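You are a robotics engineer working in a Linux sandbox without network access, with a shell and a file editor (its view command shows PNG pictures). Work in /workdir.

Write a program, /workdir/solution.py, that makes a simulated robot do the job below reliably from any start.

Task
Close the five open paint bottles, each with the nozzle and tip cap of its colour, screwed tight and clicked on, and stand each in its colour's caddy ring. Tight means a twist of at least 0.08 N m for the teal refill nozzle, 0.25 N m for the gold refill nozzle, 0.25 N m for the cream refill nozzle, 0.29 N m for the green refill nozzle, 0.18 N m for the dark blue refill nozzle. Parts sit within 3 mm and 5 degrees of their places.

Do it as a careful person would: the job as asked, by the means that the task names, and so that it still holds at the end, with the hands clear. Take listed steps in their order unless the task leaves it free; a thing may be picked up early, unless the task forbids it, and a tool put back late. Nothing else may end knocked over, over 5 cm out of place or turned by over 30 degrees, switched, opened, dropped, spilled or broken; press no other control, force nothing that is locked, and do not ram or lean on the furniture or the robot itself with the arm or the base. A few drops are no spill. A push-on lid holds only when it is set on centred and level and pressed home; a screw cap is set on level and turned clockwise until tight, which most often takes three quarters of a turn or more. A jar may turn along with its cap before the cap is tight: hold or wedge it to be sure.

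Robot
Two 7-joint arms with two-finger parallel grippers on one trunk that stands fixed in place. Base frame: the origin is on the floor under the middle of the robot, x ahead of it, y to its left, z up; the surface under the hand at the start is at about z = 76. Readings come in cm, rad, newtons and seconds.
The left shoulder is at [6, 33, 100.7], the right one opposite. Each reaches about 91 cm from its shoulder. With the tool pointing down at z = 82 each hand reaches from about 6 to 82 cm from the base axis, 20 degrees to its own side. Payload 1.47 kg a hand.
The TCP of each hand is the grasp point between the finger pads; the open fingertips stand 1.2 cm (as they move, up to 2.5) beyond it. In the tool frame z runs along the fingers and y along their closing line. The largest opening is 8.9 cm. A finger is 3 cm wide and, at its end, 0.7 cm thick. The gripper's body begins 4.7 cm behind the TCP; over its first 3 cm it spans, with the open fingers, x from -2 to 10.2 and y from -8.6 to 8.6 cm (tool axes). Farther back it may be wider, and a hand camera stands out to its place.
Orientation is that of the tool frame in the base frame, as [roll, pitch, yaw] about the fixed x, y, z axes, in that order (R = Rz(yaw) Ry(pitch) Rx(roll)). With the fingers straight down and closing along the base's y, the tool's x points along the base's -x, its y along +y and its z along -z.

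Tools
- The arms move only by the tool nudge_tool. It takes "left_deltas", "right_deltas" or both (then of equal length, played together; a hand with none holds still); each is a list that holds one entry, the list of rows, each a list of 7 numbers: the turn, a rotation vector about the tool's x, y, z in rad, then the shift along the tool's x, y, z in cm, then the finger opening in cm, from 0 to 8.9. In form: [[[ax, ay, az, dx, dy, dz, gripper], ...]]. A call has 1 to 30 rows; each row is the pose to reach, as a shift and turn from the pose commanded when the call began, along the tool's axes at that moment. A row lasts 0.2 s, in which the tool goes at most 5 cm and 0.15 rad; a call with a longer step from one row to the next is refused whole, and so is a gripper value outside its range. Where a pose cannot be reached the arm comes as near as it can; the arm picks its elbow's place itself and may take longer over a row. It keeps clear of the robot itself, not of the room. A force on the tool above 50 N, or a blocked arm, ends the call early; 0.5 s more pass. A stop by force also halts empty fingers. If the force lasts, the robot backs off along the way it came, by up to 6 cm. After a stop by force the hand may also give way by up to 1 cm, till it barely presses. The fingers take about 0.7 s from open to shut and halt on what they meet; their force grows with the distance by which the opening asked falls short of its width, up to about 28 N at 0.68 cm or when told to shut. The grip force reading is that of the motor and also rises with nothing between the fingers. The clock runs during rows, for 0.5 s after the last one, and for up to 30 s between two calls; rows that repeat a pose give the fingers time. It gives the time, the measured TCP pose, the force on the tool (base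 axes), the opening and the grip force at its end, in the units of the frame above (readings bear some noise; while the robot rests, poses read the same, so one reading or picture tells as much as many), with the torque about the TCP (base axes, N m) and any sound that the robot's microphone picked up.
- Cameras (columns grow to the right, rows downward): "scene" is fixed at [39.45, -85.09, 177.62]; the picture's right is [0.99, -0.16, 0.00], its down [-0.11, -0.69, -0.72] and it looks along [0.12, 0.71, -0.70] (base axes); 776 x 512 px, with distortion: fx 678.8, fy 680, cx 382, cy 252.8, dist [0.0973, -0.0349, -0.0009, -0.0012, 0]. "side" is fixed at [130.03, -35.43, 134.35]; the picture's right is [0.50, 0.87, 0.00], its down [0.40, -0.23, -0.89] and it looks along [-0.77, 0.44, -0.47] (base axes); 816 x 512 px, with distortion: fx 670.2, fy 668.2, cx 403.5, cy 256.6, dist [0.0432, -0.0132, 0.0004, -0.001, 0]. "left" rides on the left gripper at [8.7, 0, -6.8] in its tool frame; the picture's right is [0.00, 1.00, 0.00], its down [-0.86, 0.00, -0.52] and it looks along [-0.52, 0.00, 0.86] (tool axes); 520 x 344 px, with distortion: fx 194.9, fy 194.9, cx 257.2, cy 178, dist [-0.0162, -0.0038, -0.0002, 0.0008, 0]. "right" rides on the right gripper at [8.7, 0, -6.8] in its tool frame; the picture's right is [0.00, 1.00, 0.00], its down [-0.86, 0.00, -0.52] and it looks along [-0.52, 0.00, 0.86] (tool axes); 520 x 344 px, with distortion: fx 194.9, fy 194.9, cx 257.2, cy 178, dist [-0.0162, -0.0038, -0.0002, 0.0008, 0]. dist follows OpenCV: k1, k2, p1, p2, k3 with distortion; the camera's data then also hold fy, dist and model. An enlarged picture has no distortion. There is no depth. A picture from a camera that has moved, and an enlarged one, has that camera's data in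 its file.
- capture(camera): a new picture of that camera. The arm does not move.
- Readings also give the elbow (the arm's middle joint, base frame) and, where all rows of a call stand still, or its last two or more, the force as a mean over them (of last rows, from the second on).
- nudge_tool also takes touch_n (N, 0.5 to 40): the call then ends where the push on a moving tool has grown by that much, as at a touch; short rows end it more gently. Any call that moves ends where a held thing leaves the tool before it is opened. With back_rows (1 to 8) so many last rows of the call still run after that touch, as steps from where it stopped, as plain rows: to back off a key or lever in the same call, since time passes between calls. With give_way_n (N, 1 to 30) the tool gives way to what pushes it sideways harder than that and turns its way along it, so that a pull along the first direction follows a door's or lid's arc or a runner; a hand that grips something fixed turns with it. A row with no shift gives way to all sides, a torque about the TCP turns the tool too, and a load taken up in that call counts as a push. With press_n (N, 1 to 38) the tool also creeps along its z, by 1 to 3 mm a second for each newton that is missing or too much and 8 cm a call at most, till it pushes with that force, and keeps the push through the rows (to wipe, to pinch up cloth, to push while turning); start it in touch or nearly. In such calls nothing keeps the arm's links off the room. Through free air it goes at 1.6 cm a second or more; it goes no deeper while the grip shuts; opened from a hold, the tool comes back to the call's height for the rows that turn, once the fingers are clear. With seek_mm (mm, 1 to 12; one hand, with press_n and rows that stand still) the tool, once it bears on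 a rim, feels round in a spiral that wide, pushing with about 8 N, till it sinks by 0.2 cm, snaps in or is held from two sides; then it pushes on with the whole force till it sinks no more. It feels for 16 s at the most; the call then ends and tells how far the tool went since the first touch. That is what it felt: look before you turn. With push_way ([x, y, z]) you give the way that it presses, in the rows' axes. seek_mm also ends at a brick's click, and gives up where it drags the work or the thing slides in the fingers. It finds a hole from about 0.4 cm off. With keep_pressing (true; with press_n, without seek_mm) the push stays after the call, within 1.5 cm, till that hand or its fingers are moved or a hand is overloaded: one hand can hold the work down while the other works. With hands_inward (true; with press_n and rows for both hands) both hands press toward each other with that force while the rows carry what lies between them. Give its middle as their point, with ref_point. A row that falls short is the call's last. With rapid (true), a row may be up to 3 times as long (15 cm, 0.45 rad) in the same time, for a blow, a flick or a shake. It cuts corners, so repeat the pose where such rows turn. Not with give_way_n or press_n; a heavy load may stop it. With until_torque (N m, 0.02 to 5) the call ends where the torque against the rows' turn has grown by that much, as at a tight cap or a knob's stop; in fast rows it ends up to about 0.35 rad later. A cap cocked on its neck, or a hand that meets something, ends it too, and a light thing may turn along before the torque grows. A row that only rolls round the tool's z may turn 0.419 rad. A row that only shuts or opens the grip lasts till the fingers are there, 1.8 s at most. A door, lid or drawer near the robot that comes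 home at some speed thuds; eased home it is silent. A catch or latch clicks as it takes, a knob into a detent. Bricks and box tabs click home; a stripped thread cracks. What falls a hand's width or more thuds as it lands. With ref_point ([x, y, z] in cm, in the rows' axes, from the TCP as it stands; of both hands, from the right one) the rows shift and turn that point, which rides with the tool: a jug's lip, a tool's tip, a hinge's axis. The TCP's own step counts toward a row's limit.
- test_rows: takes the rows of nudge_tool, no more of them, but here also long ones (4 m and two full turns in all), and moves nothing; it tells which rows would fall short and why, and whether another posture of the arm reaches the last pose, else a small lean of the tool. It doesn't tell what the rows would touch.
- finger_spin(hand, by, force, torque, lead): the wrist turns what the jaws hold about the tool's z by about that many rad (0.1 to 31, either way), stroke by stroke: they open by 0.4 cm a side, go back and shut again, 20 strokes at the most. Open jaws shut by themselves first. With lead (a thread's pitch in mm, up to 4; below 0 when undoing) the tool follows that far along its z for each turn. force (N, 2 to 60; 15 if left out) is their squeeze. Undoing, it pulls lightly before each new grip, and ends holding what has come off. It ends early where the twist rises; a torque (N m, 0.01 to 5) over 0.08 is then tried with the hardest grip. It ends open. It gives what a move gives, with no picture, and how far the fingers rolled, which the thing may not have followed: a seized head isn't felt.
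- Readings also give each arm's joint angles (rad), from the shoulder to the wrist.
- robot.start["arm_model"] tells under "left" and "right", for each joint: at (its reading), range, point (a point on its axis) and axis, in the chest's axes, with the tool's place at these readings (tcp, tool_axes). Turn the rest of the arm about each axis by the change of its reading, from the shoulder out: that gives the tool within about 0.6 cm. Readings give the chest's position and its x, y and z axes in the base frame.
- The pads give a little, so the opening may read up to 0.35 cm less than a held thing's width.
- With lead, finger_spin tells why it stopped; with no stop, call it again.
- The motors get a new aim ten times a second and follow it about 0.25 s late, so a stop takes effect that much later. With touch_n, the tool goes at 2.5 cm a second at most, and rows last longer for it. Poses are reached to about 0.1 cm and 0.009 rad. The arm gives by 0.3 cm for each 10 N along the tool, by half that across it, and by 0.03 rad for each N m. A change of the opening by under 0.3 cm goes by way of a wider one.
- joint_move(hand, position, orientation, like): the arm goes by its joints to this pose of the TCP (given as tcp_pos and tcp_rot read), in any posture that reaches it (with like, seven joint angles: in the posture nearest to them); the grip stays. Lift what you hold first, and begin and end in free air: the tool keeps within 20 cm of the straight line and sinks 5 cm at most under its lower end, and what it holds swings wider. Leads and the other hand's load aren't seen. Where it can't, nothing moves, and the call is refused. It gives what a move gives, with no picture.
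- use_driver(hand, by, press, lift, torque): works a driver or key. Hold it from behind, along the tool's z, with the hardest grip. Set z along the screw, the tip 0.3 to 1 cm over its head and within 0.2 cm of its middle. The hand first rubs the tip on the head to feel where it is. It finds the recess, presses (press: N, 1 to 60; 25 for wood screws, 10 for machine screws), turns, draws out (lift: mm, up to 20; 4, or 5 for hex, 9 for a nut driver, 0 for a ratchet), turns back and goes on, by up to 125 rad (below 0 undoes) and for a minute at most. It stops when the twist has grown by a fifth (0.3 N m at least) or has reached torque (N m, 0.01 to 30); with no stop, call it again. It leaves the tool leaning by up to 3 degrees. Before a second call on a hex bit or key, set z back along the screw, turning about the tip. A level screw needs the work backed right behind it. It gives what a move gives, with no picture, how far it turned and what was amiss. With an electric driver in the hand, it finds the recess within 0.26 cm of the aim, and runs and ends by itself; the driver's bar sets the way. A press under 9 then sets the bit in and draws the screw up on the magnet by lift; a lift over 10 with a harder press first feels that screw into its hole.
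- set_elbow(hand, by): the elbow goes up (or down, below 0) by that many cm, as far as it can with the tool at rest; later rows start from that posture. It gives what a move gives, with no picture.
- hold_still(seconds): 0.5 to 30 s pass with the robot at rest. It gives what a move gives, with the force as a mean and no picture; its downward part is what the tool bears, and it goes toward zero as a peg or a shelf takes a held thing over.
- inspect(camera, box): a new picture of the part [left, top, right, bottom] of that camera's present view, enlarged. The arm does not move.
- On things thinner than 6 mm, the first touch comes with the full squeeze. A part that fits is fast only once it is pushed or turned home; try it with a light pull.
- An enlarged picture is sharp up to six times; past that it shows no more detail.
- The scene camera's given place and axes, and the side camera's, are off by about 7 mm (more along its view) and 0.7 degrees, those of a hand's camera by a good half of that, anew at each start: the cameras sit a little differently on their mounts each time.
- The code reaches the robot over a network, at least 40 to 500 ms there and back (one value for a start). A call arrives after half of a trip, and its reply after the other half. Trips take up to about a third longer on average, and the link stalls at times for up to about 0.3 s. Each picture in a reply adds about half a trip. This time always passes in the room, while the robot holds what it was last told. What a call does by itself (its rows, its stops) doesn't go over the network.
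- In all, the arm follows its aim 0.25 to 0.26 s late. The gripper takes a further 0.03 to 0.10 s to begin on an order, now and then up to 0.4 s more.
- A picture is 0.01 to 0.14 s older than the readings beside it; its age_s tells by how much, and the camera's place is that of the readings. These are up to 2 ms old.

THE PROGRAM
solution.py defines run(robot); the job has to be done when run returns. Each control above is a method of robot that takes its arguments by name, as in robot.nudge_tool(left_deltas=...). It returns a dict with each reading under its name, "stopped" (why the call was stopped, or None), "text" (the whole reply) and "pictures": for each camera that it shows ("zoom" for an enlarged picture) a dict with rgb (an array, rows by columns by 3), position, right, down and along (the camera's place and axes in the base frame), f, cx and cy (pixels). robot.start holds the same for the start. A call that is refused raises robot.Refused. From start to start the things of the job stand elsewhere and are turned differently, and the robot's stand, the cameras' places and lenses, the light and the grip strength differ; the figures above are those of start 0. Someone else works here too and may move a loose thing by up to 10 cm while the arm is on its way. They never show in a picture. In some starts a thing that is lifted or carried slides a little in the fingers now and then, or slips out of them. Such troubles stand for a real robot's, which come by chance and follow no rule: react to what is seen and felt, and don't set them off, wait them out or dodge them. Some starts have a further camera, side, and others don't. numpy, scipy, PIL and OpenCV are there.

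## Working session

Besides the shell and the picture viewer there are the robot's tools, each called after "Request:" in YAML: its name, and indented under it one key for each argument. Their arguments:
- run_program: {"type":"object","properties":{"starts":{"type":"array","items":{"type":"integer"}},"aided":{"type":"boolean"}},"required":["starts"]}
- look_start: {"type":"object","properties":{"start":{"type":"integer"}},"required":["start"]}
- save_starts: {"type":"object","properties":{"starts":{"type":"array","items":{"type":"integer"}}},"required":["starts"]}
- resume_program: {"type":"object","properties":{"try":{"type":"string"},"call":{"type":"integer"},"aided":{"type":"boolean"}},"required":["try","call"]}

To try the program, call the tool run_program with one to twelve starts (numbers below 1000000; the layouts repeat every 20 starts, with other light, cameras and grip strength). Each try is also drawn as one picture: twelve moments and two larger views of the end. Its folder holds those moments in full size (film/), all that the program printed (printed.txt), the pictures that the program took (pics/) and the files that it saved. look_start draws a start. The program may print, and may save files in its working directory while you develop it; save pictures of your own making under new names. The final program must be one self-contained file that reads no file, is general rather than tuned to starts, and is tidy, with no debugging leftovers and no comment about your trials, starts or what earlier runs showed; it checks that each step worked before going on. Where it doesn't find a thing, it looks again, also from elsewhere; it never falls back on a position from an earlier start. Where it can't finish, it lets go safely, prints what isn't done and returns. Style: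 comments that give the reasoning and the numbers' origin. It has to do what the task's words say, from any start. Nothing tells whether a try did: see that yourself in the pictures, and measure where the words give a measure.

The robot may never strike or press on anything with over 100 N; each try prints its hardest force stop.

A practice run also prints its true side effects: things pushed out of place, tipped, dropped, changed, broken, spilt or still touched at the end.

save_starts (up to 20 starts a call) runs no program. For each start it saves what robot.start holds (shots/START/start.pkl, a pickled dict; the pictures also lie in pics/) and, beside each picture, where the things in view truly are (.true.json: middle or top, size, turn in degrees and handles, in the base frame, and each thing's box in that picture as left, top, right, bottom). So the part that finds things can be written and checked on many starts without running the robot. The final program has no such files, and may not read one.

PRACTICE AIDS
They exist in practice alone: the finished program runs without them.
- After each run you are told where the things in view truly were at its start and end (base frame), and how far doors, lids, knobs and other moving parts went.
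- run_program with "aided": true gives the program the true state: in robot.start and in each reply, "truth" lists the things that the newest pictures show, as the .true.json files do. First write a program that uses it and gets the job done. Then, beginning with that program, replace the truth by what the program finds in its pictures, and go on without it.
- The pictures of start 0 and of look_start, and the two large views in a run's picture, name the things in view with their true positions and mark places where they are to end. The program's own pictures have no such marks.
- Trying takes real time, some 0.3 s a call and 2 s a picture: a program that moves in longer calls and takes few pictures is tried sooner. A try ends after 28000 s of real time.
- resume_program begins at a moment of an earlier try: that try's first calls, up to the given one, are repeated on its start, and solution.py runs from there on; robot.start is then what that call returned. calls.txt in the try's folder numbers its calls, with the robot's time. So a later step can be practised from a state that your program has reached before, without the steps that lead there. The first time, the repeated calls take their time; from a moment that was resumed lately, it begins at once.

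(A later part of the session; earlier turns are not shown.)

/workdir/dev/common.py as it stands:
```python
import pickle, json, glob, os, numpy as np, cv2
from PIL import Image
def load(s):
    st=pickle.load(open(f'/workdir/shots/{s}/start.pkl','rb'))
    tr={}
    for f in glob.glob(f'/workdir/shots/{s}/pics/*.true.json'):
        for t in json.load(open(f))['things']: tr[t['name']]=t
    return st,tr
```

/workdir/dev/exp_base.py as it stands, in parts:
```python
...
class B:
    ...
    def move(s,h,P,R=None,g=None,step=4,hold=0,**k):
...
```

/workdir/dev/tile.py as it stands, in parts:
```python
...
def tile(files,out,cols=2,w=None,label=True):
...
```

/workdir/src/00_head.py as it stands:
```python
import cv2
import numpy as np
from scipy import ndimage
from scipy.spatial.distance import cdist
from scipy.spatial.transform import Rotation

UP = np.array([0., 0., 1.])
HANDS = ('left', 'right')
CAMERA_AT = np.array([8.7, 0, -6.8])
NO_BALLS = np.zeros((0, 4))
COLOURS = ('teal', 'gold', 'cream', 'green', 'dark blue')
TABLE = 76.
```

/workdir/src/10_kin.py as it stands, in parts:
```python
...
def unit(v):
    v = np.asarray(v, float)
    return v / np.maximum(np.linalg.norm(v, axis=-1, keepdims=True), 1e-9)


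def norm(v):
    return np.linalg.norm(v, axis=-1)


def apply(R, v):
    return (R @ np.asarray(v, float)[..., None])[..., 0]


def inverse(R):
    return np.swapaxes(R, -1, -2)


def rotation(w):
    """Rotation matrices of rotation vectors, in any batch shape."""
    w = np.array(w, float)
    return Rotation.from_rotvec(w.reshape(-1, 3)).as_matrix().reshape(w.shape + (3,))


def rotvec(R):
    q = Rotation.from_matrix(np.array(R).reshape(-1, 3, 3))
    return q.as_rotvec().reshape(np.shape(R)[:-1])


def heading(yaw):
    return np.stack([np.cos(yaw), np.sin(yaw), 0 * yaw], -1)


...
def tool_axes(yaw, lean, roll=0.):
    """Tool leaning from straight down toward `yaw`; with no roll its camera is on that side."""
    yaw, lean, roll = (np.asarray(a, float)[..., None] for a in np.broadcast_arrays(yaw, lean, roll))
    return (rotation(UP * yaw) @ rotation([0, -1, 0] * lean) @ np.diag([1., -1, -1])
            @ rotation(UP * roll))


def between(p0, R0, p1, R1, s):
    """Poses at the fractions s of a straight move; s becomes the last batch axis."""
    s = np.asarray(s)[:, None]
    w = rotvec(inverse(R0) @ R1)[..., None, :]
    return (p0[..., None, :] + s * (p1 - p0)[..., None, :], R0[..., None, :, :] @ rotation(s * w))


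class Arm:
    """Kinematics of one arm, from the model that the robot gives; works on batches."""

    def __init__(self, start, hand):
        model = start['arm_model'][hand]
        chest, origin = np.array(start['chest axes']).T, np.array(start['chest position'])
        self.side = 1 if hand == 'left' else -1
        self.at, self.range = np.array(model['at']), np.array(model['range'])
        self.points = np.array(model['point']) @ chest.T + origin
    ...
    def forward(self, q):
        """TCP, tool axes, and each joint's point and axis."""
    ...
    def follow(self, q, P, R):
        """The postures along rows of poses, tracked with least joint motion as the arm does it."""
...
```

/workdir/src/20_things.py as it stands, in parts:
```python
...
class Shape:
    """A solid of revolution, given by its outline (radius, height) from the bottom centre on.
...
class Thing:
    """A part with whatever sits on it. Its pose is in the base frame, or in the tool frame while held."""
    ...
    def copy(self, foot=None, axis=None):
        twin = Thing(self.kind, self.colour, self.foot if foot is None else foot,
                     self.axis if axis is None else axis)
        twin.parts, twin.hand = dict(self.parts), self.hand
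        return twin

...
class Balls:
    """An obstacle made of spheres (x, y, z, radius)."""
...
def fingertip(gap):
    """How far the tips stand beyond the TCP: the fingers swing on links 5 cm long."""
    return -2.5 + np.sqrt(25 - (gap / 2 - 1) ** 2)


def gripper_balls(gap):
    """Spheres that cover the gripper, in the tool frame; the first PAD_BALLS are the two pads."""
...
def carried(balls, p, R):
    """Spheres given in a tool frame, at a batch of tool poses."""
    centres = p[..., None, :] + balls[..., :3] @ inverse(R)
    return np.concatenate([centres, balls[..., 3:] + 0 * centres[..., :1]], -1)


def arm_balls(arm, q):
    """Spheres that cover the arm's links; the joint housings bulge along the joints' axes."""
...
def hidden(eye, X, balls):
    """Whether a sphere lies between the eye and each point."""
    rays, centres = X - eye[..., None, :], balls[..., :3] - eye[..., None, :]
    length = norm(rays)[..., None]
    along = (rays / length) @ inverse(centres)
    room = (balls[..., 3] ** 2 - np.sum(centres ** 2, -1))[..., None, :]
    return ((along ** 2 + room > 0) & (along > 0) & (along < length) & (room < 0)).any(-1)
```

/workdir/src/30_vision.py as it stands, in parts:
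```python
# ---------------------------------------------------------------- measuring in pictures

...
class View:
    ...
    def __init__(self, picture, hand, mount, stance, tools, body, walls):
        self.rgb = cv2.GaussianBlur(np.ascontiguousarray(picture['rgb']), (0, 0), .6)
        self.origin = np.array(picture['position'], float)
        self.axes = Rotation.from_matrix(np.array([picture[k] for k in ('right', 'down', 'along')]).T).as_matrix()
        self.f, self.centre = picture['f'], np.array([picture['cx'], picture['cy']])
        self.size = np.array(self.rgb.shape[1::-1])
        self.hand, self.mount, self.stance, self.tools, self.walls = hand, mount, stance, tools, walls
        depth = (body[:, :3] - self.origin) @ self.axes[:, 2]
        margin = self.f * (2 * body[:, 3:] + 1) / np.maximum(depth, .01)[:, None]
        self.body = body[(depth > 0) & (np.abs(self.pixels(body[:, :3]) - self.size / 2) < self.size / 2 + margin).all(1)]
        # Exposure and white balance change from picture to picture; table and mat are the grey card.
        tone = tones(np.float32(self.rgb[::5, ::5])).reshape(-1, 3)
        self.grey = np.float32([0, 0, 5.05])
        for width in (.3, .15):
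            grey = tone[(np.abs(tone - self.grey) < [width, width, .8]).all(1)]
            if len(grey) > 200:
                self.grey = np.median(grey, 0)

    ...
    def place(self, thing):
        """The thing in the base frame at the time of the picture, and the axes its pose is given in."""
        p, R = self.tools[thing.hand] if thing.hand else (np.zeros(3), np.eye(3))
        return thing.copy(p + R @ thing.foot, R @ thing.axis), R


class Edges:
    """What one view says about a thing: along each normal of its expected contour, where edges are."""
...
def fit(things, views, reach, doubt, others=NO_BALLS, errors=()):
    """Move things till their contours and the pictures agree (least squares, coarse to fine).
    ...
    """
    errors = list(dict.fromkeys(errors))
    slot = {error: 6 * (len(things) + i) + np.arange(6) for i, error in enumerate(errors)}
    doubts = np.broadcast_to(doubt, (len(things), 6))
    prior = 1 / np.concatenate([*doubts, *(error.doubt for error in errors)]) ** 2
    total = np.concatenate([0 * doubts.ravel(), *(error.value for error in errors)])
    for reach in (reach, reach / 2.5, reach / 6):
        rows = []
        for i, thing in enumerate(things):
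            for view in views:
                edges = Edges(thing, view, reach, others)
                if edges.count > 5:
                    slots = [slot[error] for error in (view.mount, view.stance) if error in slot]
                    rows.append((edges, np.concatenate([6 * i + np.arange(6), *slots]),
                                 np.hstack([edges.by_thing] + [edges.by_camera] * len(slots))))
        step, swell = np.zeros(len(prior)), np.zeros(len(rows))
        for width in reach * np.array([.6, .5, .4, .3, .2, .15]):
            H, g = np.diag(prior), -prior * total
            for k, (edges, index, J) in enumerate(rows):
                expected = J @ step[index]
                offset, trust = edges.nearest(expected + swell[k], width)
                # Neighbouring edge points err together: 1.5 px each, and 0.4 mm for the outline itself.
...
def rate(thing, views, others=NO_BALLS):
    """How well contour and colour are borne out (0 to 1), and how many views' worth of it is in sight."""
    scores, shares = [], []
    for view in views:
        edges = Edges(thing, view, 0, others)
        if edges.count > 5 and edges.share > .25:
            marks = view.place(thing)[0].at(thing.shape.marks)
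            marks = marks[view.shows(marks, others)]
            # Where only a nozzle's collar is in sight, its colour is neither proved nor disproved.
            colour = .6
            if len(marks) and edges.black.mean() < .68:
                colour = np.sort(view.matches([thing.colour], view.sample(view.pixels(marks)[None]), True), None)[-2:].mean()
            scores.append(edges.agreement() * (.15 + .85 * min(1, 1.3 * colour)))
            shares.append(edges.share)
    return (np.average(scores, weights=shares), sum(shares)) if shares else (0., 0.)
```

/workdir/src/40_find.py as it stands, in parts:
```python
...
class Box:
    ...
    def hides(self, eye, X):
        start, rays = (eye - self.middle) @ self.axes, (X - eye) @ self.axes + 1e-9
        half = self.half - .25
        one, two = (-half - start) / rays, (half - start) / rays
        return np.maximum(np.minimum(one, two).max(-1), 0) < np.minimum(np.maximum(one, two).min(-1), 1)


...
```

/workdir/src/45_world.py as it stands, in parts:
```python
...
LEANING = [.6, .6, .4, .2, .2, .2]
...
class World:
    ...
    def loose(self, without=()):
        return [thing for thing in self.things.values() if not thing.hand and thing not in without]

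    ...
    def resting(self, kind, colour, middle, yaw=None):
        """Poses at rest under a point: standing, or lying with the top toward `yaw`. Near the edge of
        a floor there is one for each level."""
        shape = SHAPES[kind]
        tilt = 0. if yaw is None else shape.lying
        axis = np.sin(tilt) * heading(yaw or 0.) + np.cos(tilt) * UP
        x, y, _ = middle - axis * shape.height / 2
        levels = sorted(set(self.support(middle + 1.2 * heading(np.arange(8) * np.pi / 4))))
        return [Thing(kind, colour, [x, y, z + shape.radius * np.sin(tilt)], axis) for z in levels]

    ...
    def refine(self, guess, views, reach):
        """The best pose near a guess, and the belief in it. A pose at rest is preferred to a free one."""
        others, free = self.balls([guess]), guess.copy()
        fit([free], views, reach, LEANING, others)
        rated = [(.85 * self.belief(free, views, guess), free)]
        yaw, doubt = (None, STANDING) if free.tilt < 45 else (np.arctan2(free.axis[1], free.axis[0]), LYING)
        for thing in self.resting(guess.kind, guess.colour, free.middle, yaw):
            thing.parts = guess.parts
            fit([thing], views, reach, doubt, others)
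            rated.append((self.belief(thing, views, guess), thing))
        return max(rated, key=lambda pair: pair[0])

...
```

View /workdir/v/a.png

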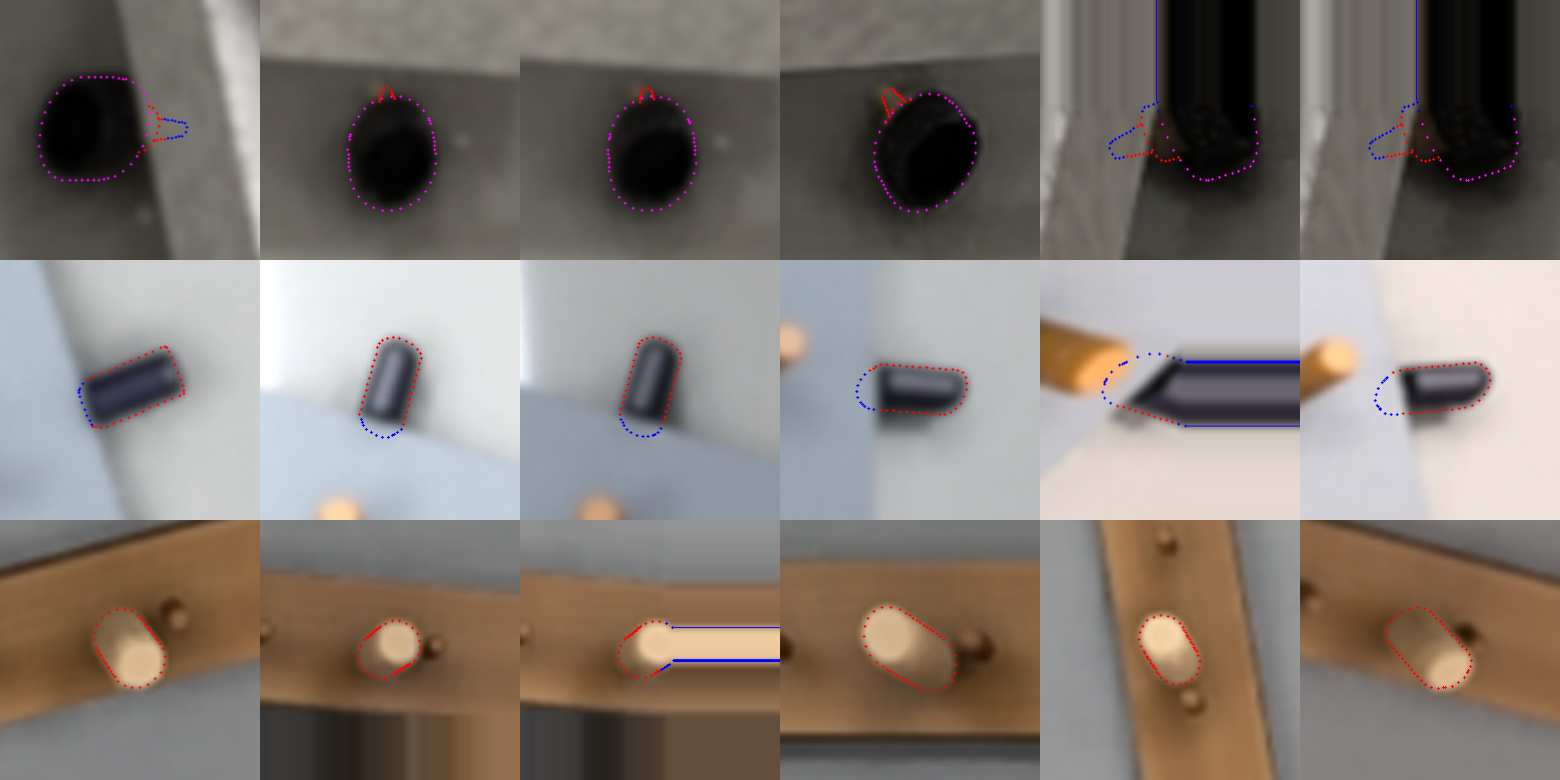

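```bash
cd /workdir && python - <<'E'
import sys; sys.path.insert(0,'dev')
from common import *
from scipy.spatial.transform import Rotation
for s in range(0,20,3):
    st,tr=load(s); p=st['pictures']['right']; R=Rotation.from_euler('xyz',st['right_tcp_rot']).as_matrix()
    print(p['rgb'].shape,p['f'],p['cx'],p['cy'],np.round((np.array(p['position'])-st['right_tcp_pos'])@R,2),np.round(np.array(p['along'])@R,3), list(st['pictures']))
p='src/45_world.py'; s=open(p).read()
s=s.replace("        return [Thing(kind, colour, [x, y, z + shape.radius * np.sin(tilt)], axis) for z in levels]",
"        rise = np.max(shape.outline @ [np.sin(tilt), -np.cos(tilt)])\n        return [Thing(kind, colour, [x, y, z + rise], axis) for z in levels]")
s=s.replace("""        fit([free], views, reach, LEANING, others)
""","""        for _ in range(2):
            fit([free], views, reach, LEANING, others)
""")
open(p,'w').write(s)
p='src/30_vision.py'; s=open(p).read()
s=s.replace('''            marks = view.place(thing)[0].at(thing.shape.marks)
''','''            placed = view.place(thing)[0]
            marks = placed.at(thing.shape.marks)
            # Gloss runs along the axis, so look to either side of it too.
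            aside = .35 * unit(np.cross(placed.axis, placed.foot - view.origin))
            marks = np.r_[marks, marks + aside, marks - aside]
''').replace("None)[-2:].mean()","None)[-3:].mean()")
s=s.replace('''        for i, thing in enumerate(things):
            for view in views:
                edges = Edges(thing, view, reach, others)
''','''        for view in views:
            balls = [view.place(thing)[0].balls() for thing in things]
            for i, thing in enumerate(things):
                edges = Edges(thing, view, reach, np.concatenate([others, *balls[:i], *balls[i + 1:]]))
''')
open(p,'w').write(s)
p='src/10_kin.py'; s=open(p).read()
a=s.index("def between("); b=s.index("class Arm:")
s=s[:a]+'''def frame(axis, side):
    """Axes whose z is `axis` and whose y is nearest to `side`."""
    x = unit(np.cross(side, axis))
    return np.stack([x, np.cross(axis, x), axis], -1)


def between(p0, R0, p1, R1, s, axis=UP, long=False):
    """Poses at the fractions s of a straight move; s becomes the last batch axis. `axis`, in the tool
    frame, swings the shortest way while the tool rolls about it, the long way round if asked."""
    s = np.asarray(s)[:, None]
    tilt = swing(apply(R0, axis), apply(R1, axis))
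    roll = rotvec(inverse(tilt @ R0) @ R1) @ axis
    roll = (roll - 2 * np.pi * np.sign(roll) * long)[..., None, None]
    return (p0[..., None, :] + s * (p1 - p0)[..., None, :],
            rotation(s * rotvec(tilt)[..., None, :]) @ R0[..., None, :, :] @ rotation(s * roll * axis))


'''+s[b:]
open(p,'w').write(s)
open('src/50_body.py','w').write('''# ---------------------------------------------------------------- moving

class Trouble(Exception):
    """A step did not go as it should."""


class Body:
    """The robot's controls, with its latest readings and what each hand carries."""

    def __init__(self, robot):
        self.robot, self.state = robot, robot.start
        self.arms = {hand: Arm(robot.start, hand) for hand in HANDS}
        self.opening, self.load = dict.fromkeys(HANDS, WIDE_OPEN), dict.fromkeys(HANDS)

    def call(self, name, **arguments):
        try:
            reply = getattr(self.robot, name)(**arguments)
        except self.robot.Refused as refusal:
            raise Trouble(f'{name} was refused: {refusal}') from None
        if 'left_tcp_pos' in reply:
            self.state = reply
        return reply

    def read(self, hand, name):
        return np.array(self.state[f'{hand}_{name}'], float)

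    def pose(self, hand):
        return self.read(hand, 'tcp_pos'), Rotation.from_euler('xyz', self.read(hand, 'tcp_rot')).as_matrix()

    def posture(self, hand):
        return self.read(hand, 'joint angles')

    def gap(self, hand):
        return float(self.read(hand, 'finger_gap'))

    def balls(self, hand):
        """Spheres that cover the gripper, and spheres that cover the arm, as they stand."""
        return carried(gripper_balls(self.gap(hand)), *self.pose(hand)), arm_balls(self.arms[hand], self.posture(hand))

    def held(self, hand):
        """What the hand carries, in the base frame."""
        (p, R), load = self.pose(hand), self.load[hand]
        return load.copy(p + R @ load.foot, R @ load.axis)

    def rows(self, hand, rows, **options):
        """Run rows of turn and shift. Returns whether a guard asked for in the options stopped them."""
        rows = [[*row, self.opening[hand]] for row in np.asarray(rows, float).tolist()]
        reply = self.call('nudge_tool', **{hand + '_deltas': [rows]}, **options)
        if self.load[hand] and self.gap(hand) < .4:
            raise Trouble(f'the {self.load[hand]} slipped out of the fingers')
        if 'out of reach' in reply['text']:
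            raise Trouble(f'the {hand} arm fell short')
        if reply['stopped'] and not options:
            raise Trouble(f'the {hand} arm was stopped: {reply["stopped"]}')
        return bool(reply['stopped'])

    def slide(self, hand, p, R=None, long=False, step=2.8, **options):
        """Move straight to a pose, easing in and out; `step` is the mean length of a row."""
        p0, R0 = self.pose(hand)
        R, axis = R0 if R is None else R, self.load[hand].axis if self.load[hand] else UP
        _, turning = between(p0, R0, p, R, np.linspace(0, 1, 9), axis, long)
        # Easing peaks at 1.5 times the mean speed, which must stay within 5 cm and 0.15 rad a row.
        count = max(norm(p - p0) / step, norm(rotvec(inverse(turning[:-1]) @ turning[1:])).sum() / .09) + 1
        pieces = int(count / 30) + 1
        s = np.linspace(0, 1, int(count / pieces) + 2)[1:]
        for piece in range(pieces):
            P, turning = between(p0, R0, p, R, (piece + s * s * (3 - 2 * s)) / pieces, axis, long)
            now, axes = self.pose(hand)
            if self.rows(hand, np.c_[rotvec(axes.T @ turning), (P - now) @ axes], **options):
                return True
        return False

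    def settle(self, hand, p, R, tolerance=.06):
        """Take out the play in the joints with small moves, each three quarters of what is left."""
        for _ in range(5):
            now, axes = self.pose(hand)
            turn, shift = rotvec(axes.T @ R), (p - now) @ axes
            if norm(shift) + 3 * norm(turn) < tolerance:
                break
            self.rows(hand, np.outer([.4, .75], np.r_[turn, shift]))

    def roll(self, hand, angle, step, **options):
        """Turn the tool about its own axis; clockwise seen from behind."""
        angles = np.linspace(0, angle, int(abs(angle) / step) + 2)[1:]
        return self.rows(hand, np.outer(angles, [0, 0, 1, 0, 0, 0]), **options)

    def fingers(self, hand, opening):
        self.opening[hand] = opening
        self.rows(hand, np.zeros((1, 6)))

    def swing(self, hand, p, R, q):
        """Go to a pose by the joints, ending in the posture nearest to q."""
        reply = self.call('joint_move', hand=hand, position=p.tolist(), like=q.tolist(),
                          orientation=Rotation.from_matrix(R).as_euler('xyz').tolist())
        if reply['stopped'] or norm(self.pose(hand)[0] - p) > 2:
            raise Trouble(f'the {hand} arm did not arrive: {reply["stopped"]}')
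''')
open('src/60_plan.py','w').write('''# ---------------------------------------------------------------- planning

# For each part: the radius where the pads touch, the stretch of the axis they may touch, the heights
# tried for their lowest corner, and how much wider than the part the fingers open.
GRIPS = {'bottle': (2.14, (2, 9.3), (2.5, 4, 5.5, 7), 2.6),
         'nozzle': (1.28, (.05, 1.35), (-.2, .25, .6), 1.7),
         'cap': (.61, (.05, 2), (.2, .45, .9, 1.4), 1.7)}
LEANS = np.radians([0, 15, 30, 45, 60, 75, 90, 100, 120, 135, 150])
TURNS = np.radians(np.arange(0, 360, 15))
STANDOFF = 8.
# What the screwing gripper sweeps in a full turn, from its fingertips up.
SHAPES['sweep'] = Shape([(0, 0), (3.1, 0), (4.2, 3), (7.4, 6), (7.9, 7.5), (11.3, 8.6), (11.3, 12.6),
                         (5, 16), (5, 26), (0, 26)], marks=[])
# The pole in the robot's middle and the columns that its arms stand on.
TRUNK = [Box([0, 0], 0, 12, 14, 0, 200), Box([6, 33], 0, 13, 13, 0, 106), Box([6, -33], 0, 13, 13, 0, 106)]


def other_hand(hand):
    return HANDS[hand == 'left']


def padded(gap):
    """The gripper's spheres, with a margin for errors: 1 mm round the pads and 4 mm elsewhere."""
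    balls = gripper_balls(gap)
    balls[:, 3] += np.where(np.arange(len(balls)) < PAD_BALLS, .1, .4)
    return balls


def pad_corners(*gaps):
    return np.array([(x, y * (gap / 2 + .35), fingertip(gap) - z, .1)
                     for gap in gaps for x in (-1.6, 1.6) for y in (-1, 1) for z in (0, 4)])


def tightness(floor, rest):
    """The cost of little room; inf where there is none."""
    return np.where((floor > 0) & (rest > 0), .03 / (np.abs(floor) + .1) + .4 / (np.abs(rest) + .2), np.inf)


def aim(R, held, goal):
    """The tool pose nearest to R that brings a thing, given in the tool frame, to the pose of `goal`."""
    R = swing(R @ held.axis, goal.axis) @ R
    return goal.foot - R @ held.foot, R


class Grips:
    """Ways for a thing to lie between the pads: its foot and axis in the tool frame, and their worth."""

    def __init__(self, thing, kind):
        radius, band, lows, spare = GRIPS[kind]
        self.width, self.opening, base = 2 * radius, 2 * radius + spare, thing.parts[kind]
        tip, enough = fingertip(self.width), .25 + .4 * radius
        lean, low, aside = (a.ravel() for a in np.meshgrid(
            np.r_[LEANS, -LEANS[1:]], [low for low in lows if low > 0 or not base], np.arange(-3, 3, enough / 4)))
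        axis = np.c_[np.sin(lean), 0 * lean, -np.cos(lean)]
        lowest = np.min(axis @ pad_corners(self.width)[:, :3].T, 1)
        foot = axis * (lowest - low - base)[:, None] + np.cross([0, -1, 0], axis) * aside[:, None]
        # A grip is worth more the longer the line of contact is and the farther inside the pad it lies.
        X = foot[:, None] + axis[:, None] * (base + np.linspace(*band, 30))[:, None]
        inset = np.minimum(1.6 - np.abs(X[..., 0]), 2 - np.abs(X[..., 2] - tip + 2))
        worth = np.clip(inset / enough, 0, 1).mean(1) * np.ptp(band) / min(np.ptp(band), 2.6)
        keep = np.flatnonzero(worth > .22)
        balls = padded(self.opening)
        keep = keep[[np.all(thing.copy(foot[i], axis[i]).distance(balls[:, :3]) > balls[:, 3]) for i in keep]]
        self.foot, self.axis, self.lean, self.low = foot[keep], axis[keep], lean[keep], low[keep]
        self.cost = 1.5 * (1 - np.minimum(worth[keep], 1)) + .05 * np.abs(X[keep, :, 0]).min(1)

    def select(self, index):
        for name in ('foot', 'axis', 'lean', 'low', 'cost'):
            setattr(self, name, getattr(self, name)[index])

    def thin_out(self, usable, lows):
        """Keep the best usable grips: for each lean, one for each of so many heights."""
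        chosen = {}
        for i in np.argsort(np.where(usable, self.cost, np.inf))[:usable.sum()]:
            heights = chosen.setdefault(self.lean[i], {})
            if len(heights) < lows:
                heights.setdefault(self.low[i], i)
        self.select([i for heights in chosen.values() for i in heights.values()])


def tool_poses(foot, axis, thing):
    """For things that lie so in the tool frame: the tool's poses, all round `thing`'s axis."""
    level = np.cross(UP, thing.axis) + [0, 1e-4, 0]
    R = frame(thing.axis, level) @ rotation(UP * TURNS[:, None]) @ inverse(frame(axis, [0, 1, 0]))[..., None, :, :]
    return thing.foot - apply(R, foot[..., None, :]), R


class Grasp:
    """A hand, the thing's pose in its frame, and the tool's axes and the arm's posture at the thing."""

    def __init__(self, cost, hand, held, grips, R, q):
        self.cost, self.hand, self.held, self.R, self.q = cost, hand, held, R, q
        self.width, self.opening = grips.width, grips.opening


class Planner:
    """Chooses grasps, places and paths that are in reach and keep clear of everything known."""

    def __init__(self, body, world):
        self.body, self.world = body, world

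    def arm_room(self, hand, q, without=(), extra=()):
        balls = arm_balls(self.body.arms[hand], q)
        floor, rest = self.world.room(balls, without, extra)
        wrist = balls[..., :5, :]
        trunk = np.min([box.distance(wrist[..., :3]) - wrist[..., 3] for box in TRUNK], (0, -1))
        return np.minimum(np.minimum(floor, rest), trunk) - .8

    def reach(self, hand, p, R, cost, without=(), extra=()):
        """Add the strain of the best posture to the cost of each pose; also gives the postures."""
        arm = self.body.arms[hand]
        # The wrist, 27 cm behind the TCP, gets no farther than 76 cm from the shoulder.
        some = np.isfinite(cost) & (norm(p - 27 * R[..., 2] - arm.shoulder) < 76)
        total, postures = np.full(cost.shape, np.inf), np.zeros(cost.shape + (7,))
        if some.any():
            q, strain = arm.postures(p[some], R[some])
            found = np.isfinite(strain)
            if found.any():
                strain[found] += tightness(9, self.arm_room(hand, q[found], without, extra))
            total[some], postures[some] = cost[some] + strain.min(1), q[np.arange(len(q)), strain.argmin(1)]
        return total, postures

    def pads_fit(self, p, R, width, opening, without):
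        balls = carried(pad_corners(width, opening), p, R)
        return (np.minimum(*self.world.room(balls, without)) > 0) & (R[..., 2, 2] < .3)

    def access(self, p, R, width, opening, lift, without, extra=()):
        """The cost of gripping at these poses: coming in open along the tool's axis, and lifting."""
        cost, some = np.full(p.shape[:-1], np.inf), self.pads_fit(p, R, width, opening, without)
        if some.any():
            p, R = p[some][:, None], R[some][:, None]
            P = np.concatenate([p - np.outer([0, .2, .5, 1], STANDOFF) * R[..., 2], p + lift * UP], 1)
            floor, rest = self.world.room(carried(padded(opening), P, R), without, extra)
            # A steep tool is stiffer toward the table and keeps the wrist away from other things.
            cost[some] = tightness(floor.min(1), rest.min(1)) + .25 * np.arccos(-R[:, 0, 2, 2].clip(-1, 1)) ** 2
        return cost

    def grasps(self, thing, goal, lift, extra=()):
        """Grasps with which one hand can both take a thing and bring it to the goal, best first."""
        found = []
        for kind in [kind for kind in thing.parts if kind == thing.kind or kind == 'nozzle']:
            grips = Grips(thing, kind)
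            size, ends = (grips.width, grips.opening), ((thing, 1.2), (goal, lift))
            grips.thin_out(np.all([self.pads_fit(*tool_poses(grips.foot, grips.axis, end), *size, [thing]).any(1)
                                   for end, _ in ends], 0), 2)
            if not len(grips.cost):
                continue
            poses = [tool_poses(grips.foot, grips.axis, end) for end, _ in ends]
            access = [self.access(*pose, *size, up, [thing], extra) for pose, (_, up) in zip(poses, ends)]
            for hand in HANDS:
                start, q0 = self.reach(hand, *poses[0], access[0], [thing], extra)
                end, q1 = self.reach(hand, *poses[1], access[1] + start.min(1, keepdims=True).clip(0) * 0, [thing], extra)
                # Postures that are close together make for a short and simple carry.
                apart = norm((q0[:, :, None] - q1[:, None]) * [1, 1, 1, 1, 1, 1, .5])
                cost = grips.cost[:, None] + start + np.min(end[:, None] + .3 * apart, 2)
                for i, j in zip(*np.unravel_index(np.argsort(cost, None)[:12], cost.shape)):
                    found.append(Grasp(cost[i, j], hand, thing.copy(grips.foot[i], grips.axis[i]), grips,
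                                       poses[0][1][i, j], q0[i, j]))
        return sorted((grasp for grasp in found if np.isfinite(grasp.cost)), key=lambda grasp: grasp.cost)

    def deliveries(self, hand, goal, lift, opening):
        """Tool poses and postures that bring what the hand holds to the goal, best first."""
        held = self.body.load[hand]
        p, R = tool_poses(held.foot, held.axis, goal)
        cost, q = self.reach(hand, p, R, self.access(p, R, self.body.gap(hand), opening, lift, ()))
        cost += .3 * norm((q - self.body.posture(hand)) * [1, 1, 1, 1, 1, 1, .5])
        return [(p[i], R[i], q[i]) for i in np.argsort(cost)[:np.isfinite(cost).sum()]]

    def vises(self, bottle, without):
        """Grasps that hold a standing bottle by its side while the other hand turns above it, best first.
        Each has `turner`, the other arm's tool axes and posture."""
        found, grips = [], Grips(bottle, 'bottle')
        grips.thin_out((np.abs(grips.lean) > .7) & (np.abs(grips.lean) < 1.6), 3)
        p, R = tool_poses(grips.foot, grips.axis, bottle)
        sweep = Thing('sweep', '', bottle.at(11.3))
        above = tool_axes(TURNS, 0.)
        cost = tightness(9, self.world.room(carried(padded(4.), bottle.at(14.) + 0 * above[:, 0], above), without)[1].min())
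        access = cost + self.access(p, R, grips.width, grips.opening, 0, without, [sweep])
        for hand in HANDS:
            turner = other_hand(hand)
            strain, q = self.reach(turner, bottle.at(20.) + 0 * above[:, 0], above, np.zeros(len(above)), without)
            k = np.argmin(strain + np.abs(q[:, 6] + .6 * self.body.arms[turner].side))
            if np.isfinite(strain[k]):
                arm = Balls(arm_balls(self.body.arms[turner], q[k]) + [0, 0, -3, 3])
                cost, postures = self.reach(hand, p, R, access + strain[k] + grips.cost[:, None], without, [sweep, arm])
                for i, j in zip(*np.unravel_index(np.argsort(cost, None)[:8], cost.shape)):
                    found.append(Grasp(cost[i, j], hand, bottle.copy(grips.foot[i], grips.axis[i]), grips,
                                       R[i, j], postures[i, j]))
                    found[-1].turner = above[k], q[k]
        return sorted((grasp for grasp in found if np.isfinite(grasp.cost)), key=lambda grasp: grasp.cost)

    def free_spots(self, thing, near):
        """Places on the mat with room all round, best first and at least 6 cm apart."""
        world = self.world
        X = np.stack(np.meshgrid(np.arange(34, 70), np.arange(-35, 36), world.mat.top), -1).reshape(-1, 3)
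        edge = np.min([world.mat.inset(X)] + [-box.inset(X) for box in world.floors if box is not world.mat], 0)
        X = X[edge > 3.5]
        # Low things are less in the way than bottles.
        room = np.min([other.distance(X + 2 * UP) + 3 * (other.height < 5) for other in world.loose([thing])], 0)
        X = X[room > 6.5][np.argsort((.2 * norm(X[:, :2] - near) - np.minimum(room, 12))[room > 6.5])]
        spots = []
        while len(X) and len(spots) < 6:
            spots.append(X[0])
            X = X[norm(X - X[0]) > 6]
        return spots

    def obstacles(self, hand):
        """The other arm as it stands, with what it carries."""
        other = other_hand(hand)
        gripper, arm = self.body.balls(other)
        return [Balls(gripper), Balls(arm + [0, 0, 0, 1])] + ([self.body.held(other)] if self.body.load[other] else [])

    def lookouts(self, hand, X):
        """Tool poses and postures from which the hand's camera sees the points X well, best first."""
        centre, obstacles = X.mean(0), self.obstacles(hand)
        yaw, dip, distance, roll, off = (a.ravel() for a in np.meshgrid(
            TURNS, np.radians([15, 30, 45]), [24, 32], [0, np.pi], np.radians([0, 25])))
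        # The camera sees freely from along the tool's axis to some 35 degrees toward the fingers.
        R = tool_axes(yaw, np.pi / 2 - dip + off * np.cos(roll), roll)
        eye = centre - distance[:, None] * (heading(yaw) * np.cos(dip)[:, None] - UP * np.sin(dip)[:, None])
        p = eye - R @ CAMERA_AT
        gripper, arm = self.body.balls(other_hand(hand))
        blocking = np.r_[gripper, arm, self.world.balls()]
        blocking = blocking[np.all(cdist(blocking[:, :3], X) > blocking[:, 3:], 1)]
        unseen = hidden(eye, X, blocking)
        for wall in self.world.walls:
            unseen |= wall.hides(eye[:, None], X)
        # The other hand's camera should look from another side, so that the two together give depth.
        other_eye = carried(np.r_[CAMERA_AT, 0][None], *self.body.pose(other_hand(hand)))[0, :3]
        alike = (unit(eye - centre) @ unit(other_eye - centre)) ** 2
        balls = carried(padded(self.body.gap(hand)), p, R)
        low = np.maximum(TABLE + 17 - np.min(balls[..., 2] - balls[..., 3], -1), 0)
        cost = (6 * unseen.mean(1) + 2 * alike + distance / 20 + dip + low / 8
                + tightness(*(room - 2 for room in self.world.room(balls, (), obstacles))))
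        cost, q = self.reach(hand, p, R, cost, (), obstacles)
        return [(p[i], R[i], q[i]) for i in np.argsort(cost)[:np.isfinite(cost).sum()]]

    def room_along(self, hand, q, P, R, without=()):
        """The room to spare at each pose, for the arm, the gripper and its load."""
        load, obstacles = self.body.load[hand], self.obstacles(hand)
        balls = np.r_[padded(self.body.gap(hand)), load.balls() if load else NO_BALLS]
        balls = carried(balls, P, R)
        trunk = np.min([box.distance(balls[..., -8:, :3]) for box in TRUNK], (0, -1)) - 5
        return np.min([*self.world.room(balls, without, obstacles), trunk, self.arm_room(hand, q, without, obstacles)], 0)

    def route(self, hand, p1, R1, q1, ahead=None):
        """Legs that take the hand to a pose from which it can go on through the poses `ahead`, or None.
        A leg is (p, R, long way round, None) for a straight move or (p, R, False, q) for a joint move."""
        arm, load = self.body.arms[hand], self.body.load[hand]
        (p0, R0), q0, axis = self.body.pose(hand), self.body.posture(hand), load.axis if load else UP
        ahead = ahead or (p1[None], R1[None])
        q1, reached = arm.follow(q1, p1[None], R1[None])
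        if not reached:
            return None
        q1 = q1[0]
        need = min(1.5, *(self.room_along(hand, np.array([q0, q1]), np.array([p0, p1]), np.array([R0, R1])) - .15))

        # Up, across and down; a stretched arm has to draw in to rise.
        z, pull0, pull1, long = (a.ravel() for a in np.meshgrid(TABLE + np.array([0, 12, 18, 24, 30, 38]), [0, 10], [0, 10], [0, 1]))
        a, b = (p + UP * np.maximum(z - p[2], 0)[:, None] + pull[:, None] * unit((arm.shoulder - p) * [1, 1, 0])
                for p, pull in ((p0, pull0), (p1, pull1)))
        Ra, Rb, few = np.tile(R0, (len(a), 1, 1)), np.tile(R1, (len(a), 1, 1)), np.linspace(0, 1, 6)[1:]
        rise, fall = between(p0 + 0 * a, Ra, a, Ra, few), between(b, Rb, p1 + 0 * b, Rb, few)
        across = between(a, Ra, b, Rb, np.linspace(0, 1, 21)[1:], axis, long)
        length = (norm(a - p0) + norm(b - a) + norm(p1 - b)) / 40 + .1 * (norm(a - p0) > 0) + .1 * (norm(p1 - b) > 0)

        def judge(q, P, R, ok):
            """Add the cost of little room and of the last posture to the ways that are still possible."""
            onward, goes = arm.follow(q[:, -1], *ahead)
            cost, ok = np.full(len(q), np.inf), ok & goes
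            if ok.any():
                room = self.room_along(hand, q[ok], P[ok], R[ok])
                arm_room = self.arm_room(hand, onward[ok], (), self.obstacles(hand)).min(1)
                cost[ok] = (arm.strain(q[ok, -1]) + arm.strain(onward[ok, -1]) + np.mean(3 - room.clip(0, 3), 1)
                            + np.where((room.min(1) > need) & (arm_room > -.3), 0, np.inf))
            return cost

        P, R = (np.concatenate(parts, 1) for parts in zip(rise, across, fall))
        q, ok = arm.follow(q0 + 0 * a[:, :1], P, R)
        straight = length + .5 * long + judge(q, P, R, ok)

        # The path of a joint move is not known exactly, so both its ends lie above the bottles.
        q_rise, rises = arm.follow(q0 + 0 * a[:, :1], *rise)
        q_fall, falls = arm.follow(q1 + 0 * a[:, :1], *between(p1 + 0 * b, Rb, b, Rb, few))
        qa, qb = q_rise[:, -1], q_fall[:, -1]
        q = np.concatenate([q_rise, qa[:, None] + np.linspace(0, 1, 25)[:, None] * (qb - qa)[:, None],
                            q_fall[:, -2::-1], np.tile(q1, (len(a), 1, 1))], 1)
        P, R = arm.forward(q)[:2]
        outline = np.r_[gripper_balls(self.body.gap(hand)), load.balls() if load else NO_BALLS]
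        bottom = np.min(carried(outline, P[:, 5:30], R[:, 5:30]) @ [0, 0, 1, -1], (1, 2))
        stray = norm(P[:, 5:30] - between(a, Ra, b, Rb, np.linspace(0, 1, 25))[0]).max(1)
        sink = np.minimum(a[:, 2], b[:, 2]) - P[:, 5:30, 2].min(1)
        ok = rises & falls & (long == 0) & (bottom > TABLE + 19) & (stray < 18) & (sink < 4)
        jointed = length + (3 if load else .3) + judge(q, P, R, ok)

        cost = np.array([straight, jointed])
        by_joints, k = np.unravel_index(cost.argmin(), cost.shape)
        if np.isinf(cost.min()):
            return None
        return ([(a[k], R0, False, None)] * bool(norm(a[k] - p0) > .5)
                + [(b[k], R1, bool(long[k]), qb[k] if by_joints else None)]
                + [(p1, R1, False, None)] * bool(norm(b[k] - p1) > 0))

    def way_out(self, hand):
        """The shift that takes the hand out of a tight place: back along its axis, or up, or between."""
        (p, R), q = self.body.pose(hand), self.body.posture(hand)
        ways = unit([-R[:, 2], UP, UP - R[:, 2], -R[:, 2] * [1, 1, 0] + .05 * UP])
        lengths = np.arange(0, 12.1, 1.5)
        P, axes = p + ways[:, None] * lengths[:, None], np.tile(R, (len(ways), len(lengths), 1, 1))
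        arm = self.body.arms[hand]
        path, _ = arm.follow(q + 0 * ways[:, :1], P, axes)
        room = self.room_along(hand, path, P, axes)
        reached = norm(arm.forward(path)[0] - P) < .4
        safe = np.minimum.accumulate(np.where(reached, room, -9), 1)
        score = np.minimum(room, 2) - .03 * lengths + 8 * np.minimum(safe - min(room[0, 0], .2), 0)
        score[0] += .05
        i, j = np.unravel_index(score[:, 1:].argmax(), score[:, 1:].shape)
        return ways[i] * lengths[j + 1]
''')
p='src/00_head.py'; s=open(p).read()
s+="WIDE_OPEN = 8.9\n"; open(p,'w').write(s)
E
```

```text
(344, 520, 3) 194.9 257.2 178.0 [ 8.74 -0.08 -6.75] [-0.517  0.002  0.856] ['scene', 'right', 'left', 'side']
(344, 520, 3) 194.9 257.2 178.0 [ 8.68 -0.09 -6.77] [-0.517 -0.001  0.856] ['scene', 'right', 'left', 'side']
(344, 520, 3) 194.9 257.2 178.0 [ 8.73  0.1  -6.76] [-0.518 -0.     0.856] ['scene', 'right', 'left', 'side']
(344, 520, 3) 194.9 257.2 178.0 [ 8.56  0.07 -6.73] [-0.517 -0.001  0.856] ['scene', 'right', 'left', 'side']
(344, 520, 3) 194.9 257.2 178.0 [ 8.73  0.05 -6.74] [-0.517 -0.     0.856] ['scene', 'right', 'left', 'side']
(344, 520, 3) 194.9 257.2 178.0 [ 8.69 -0.13 -6.74] [-0.517 -0.001  0.856] ['scene', 'right', 'left', 'side']
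(344, 520, 3) 194.9 257.2 178.0 [ 8.75 -0.05 -6.75] [-0.517 -0.001  0.856] ['scene', 'right', 'left', 'side']
```

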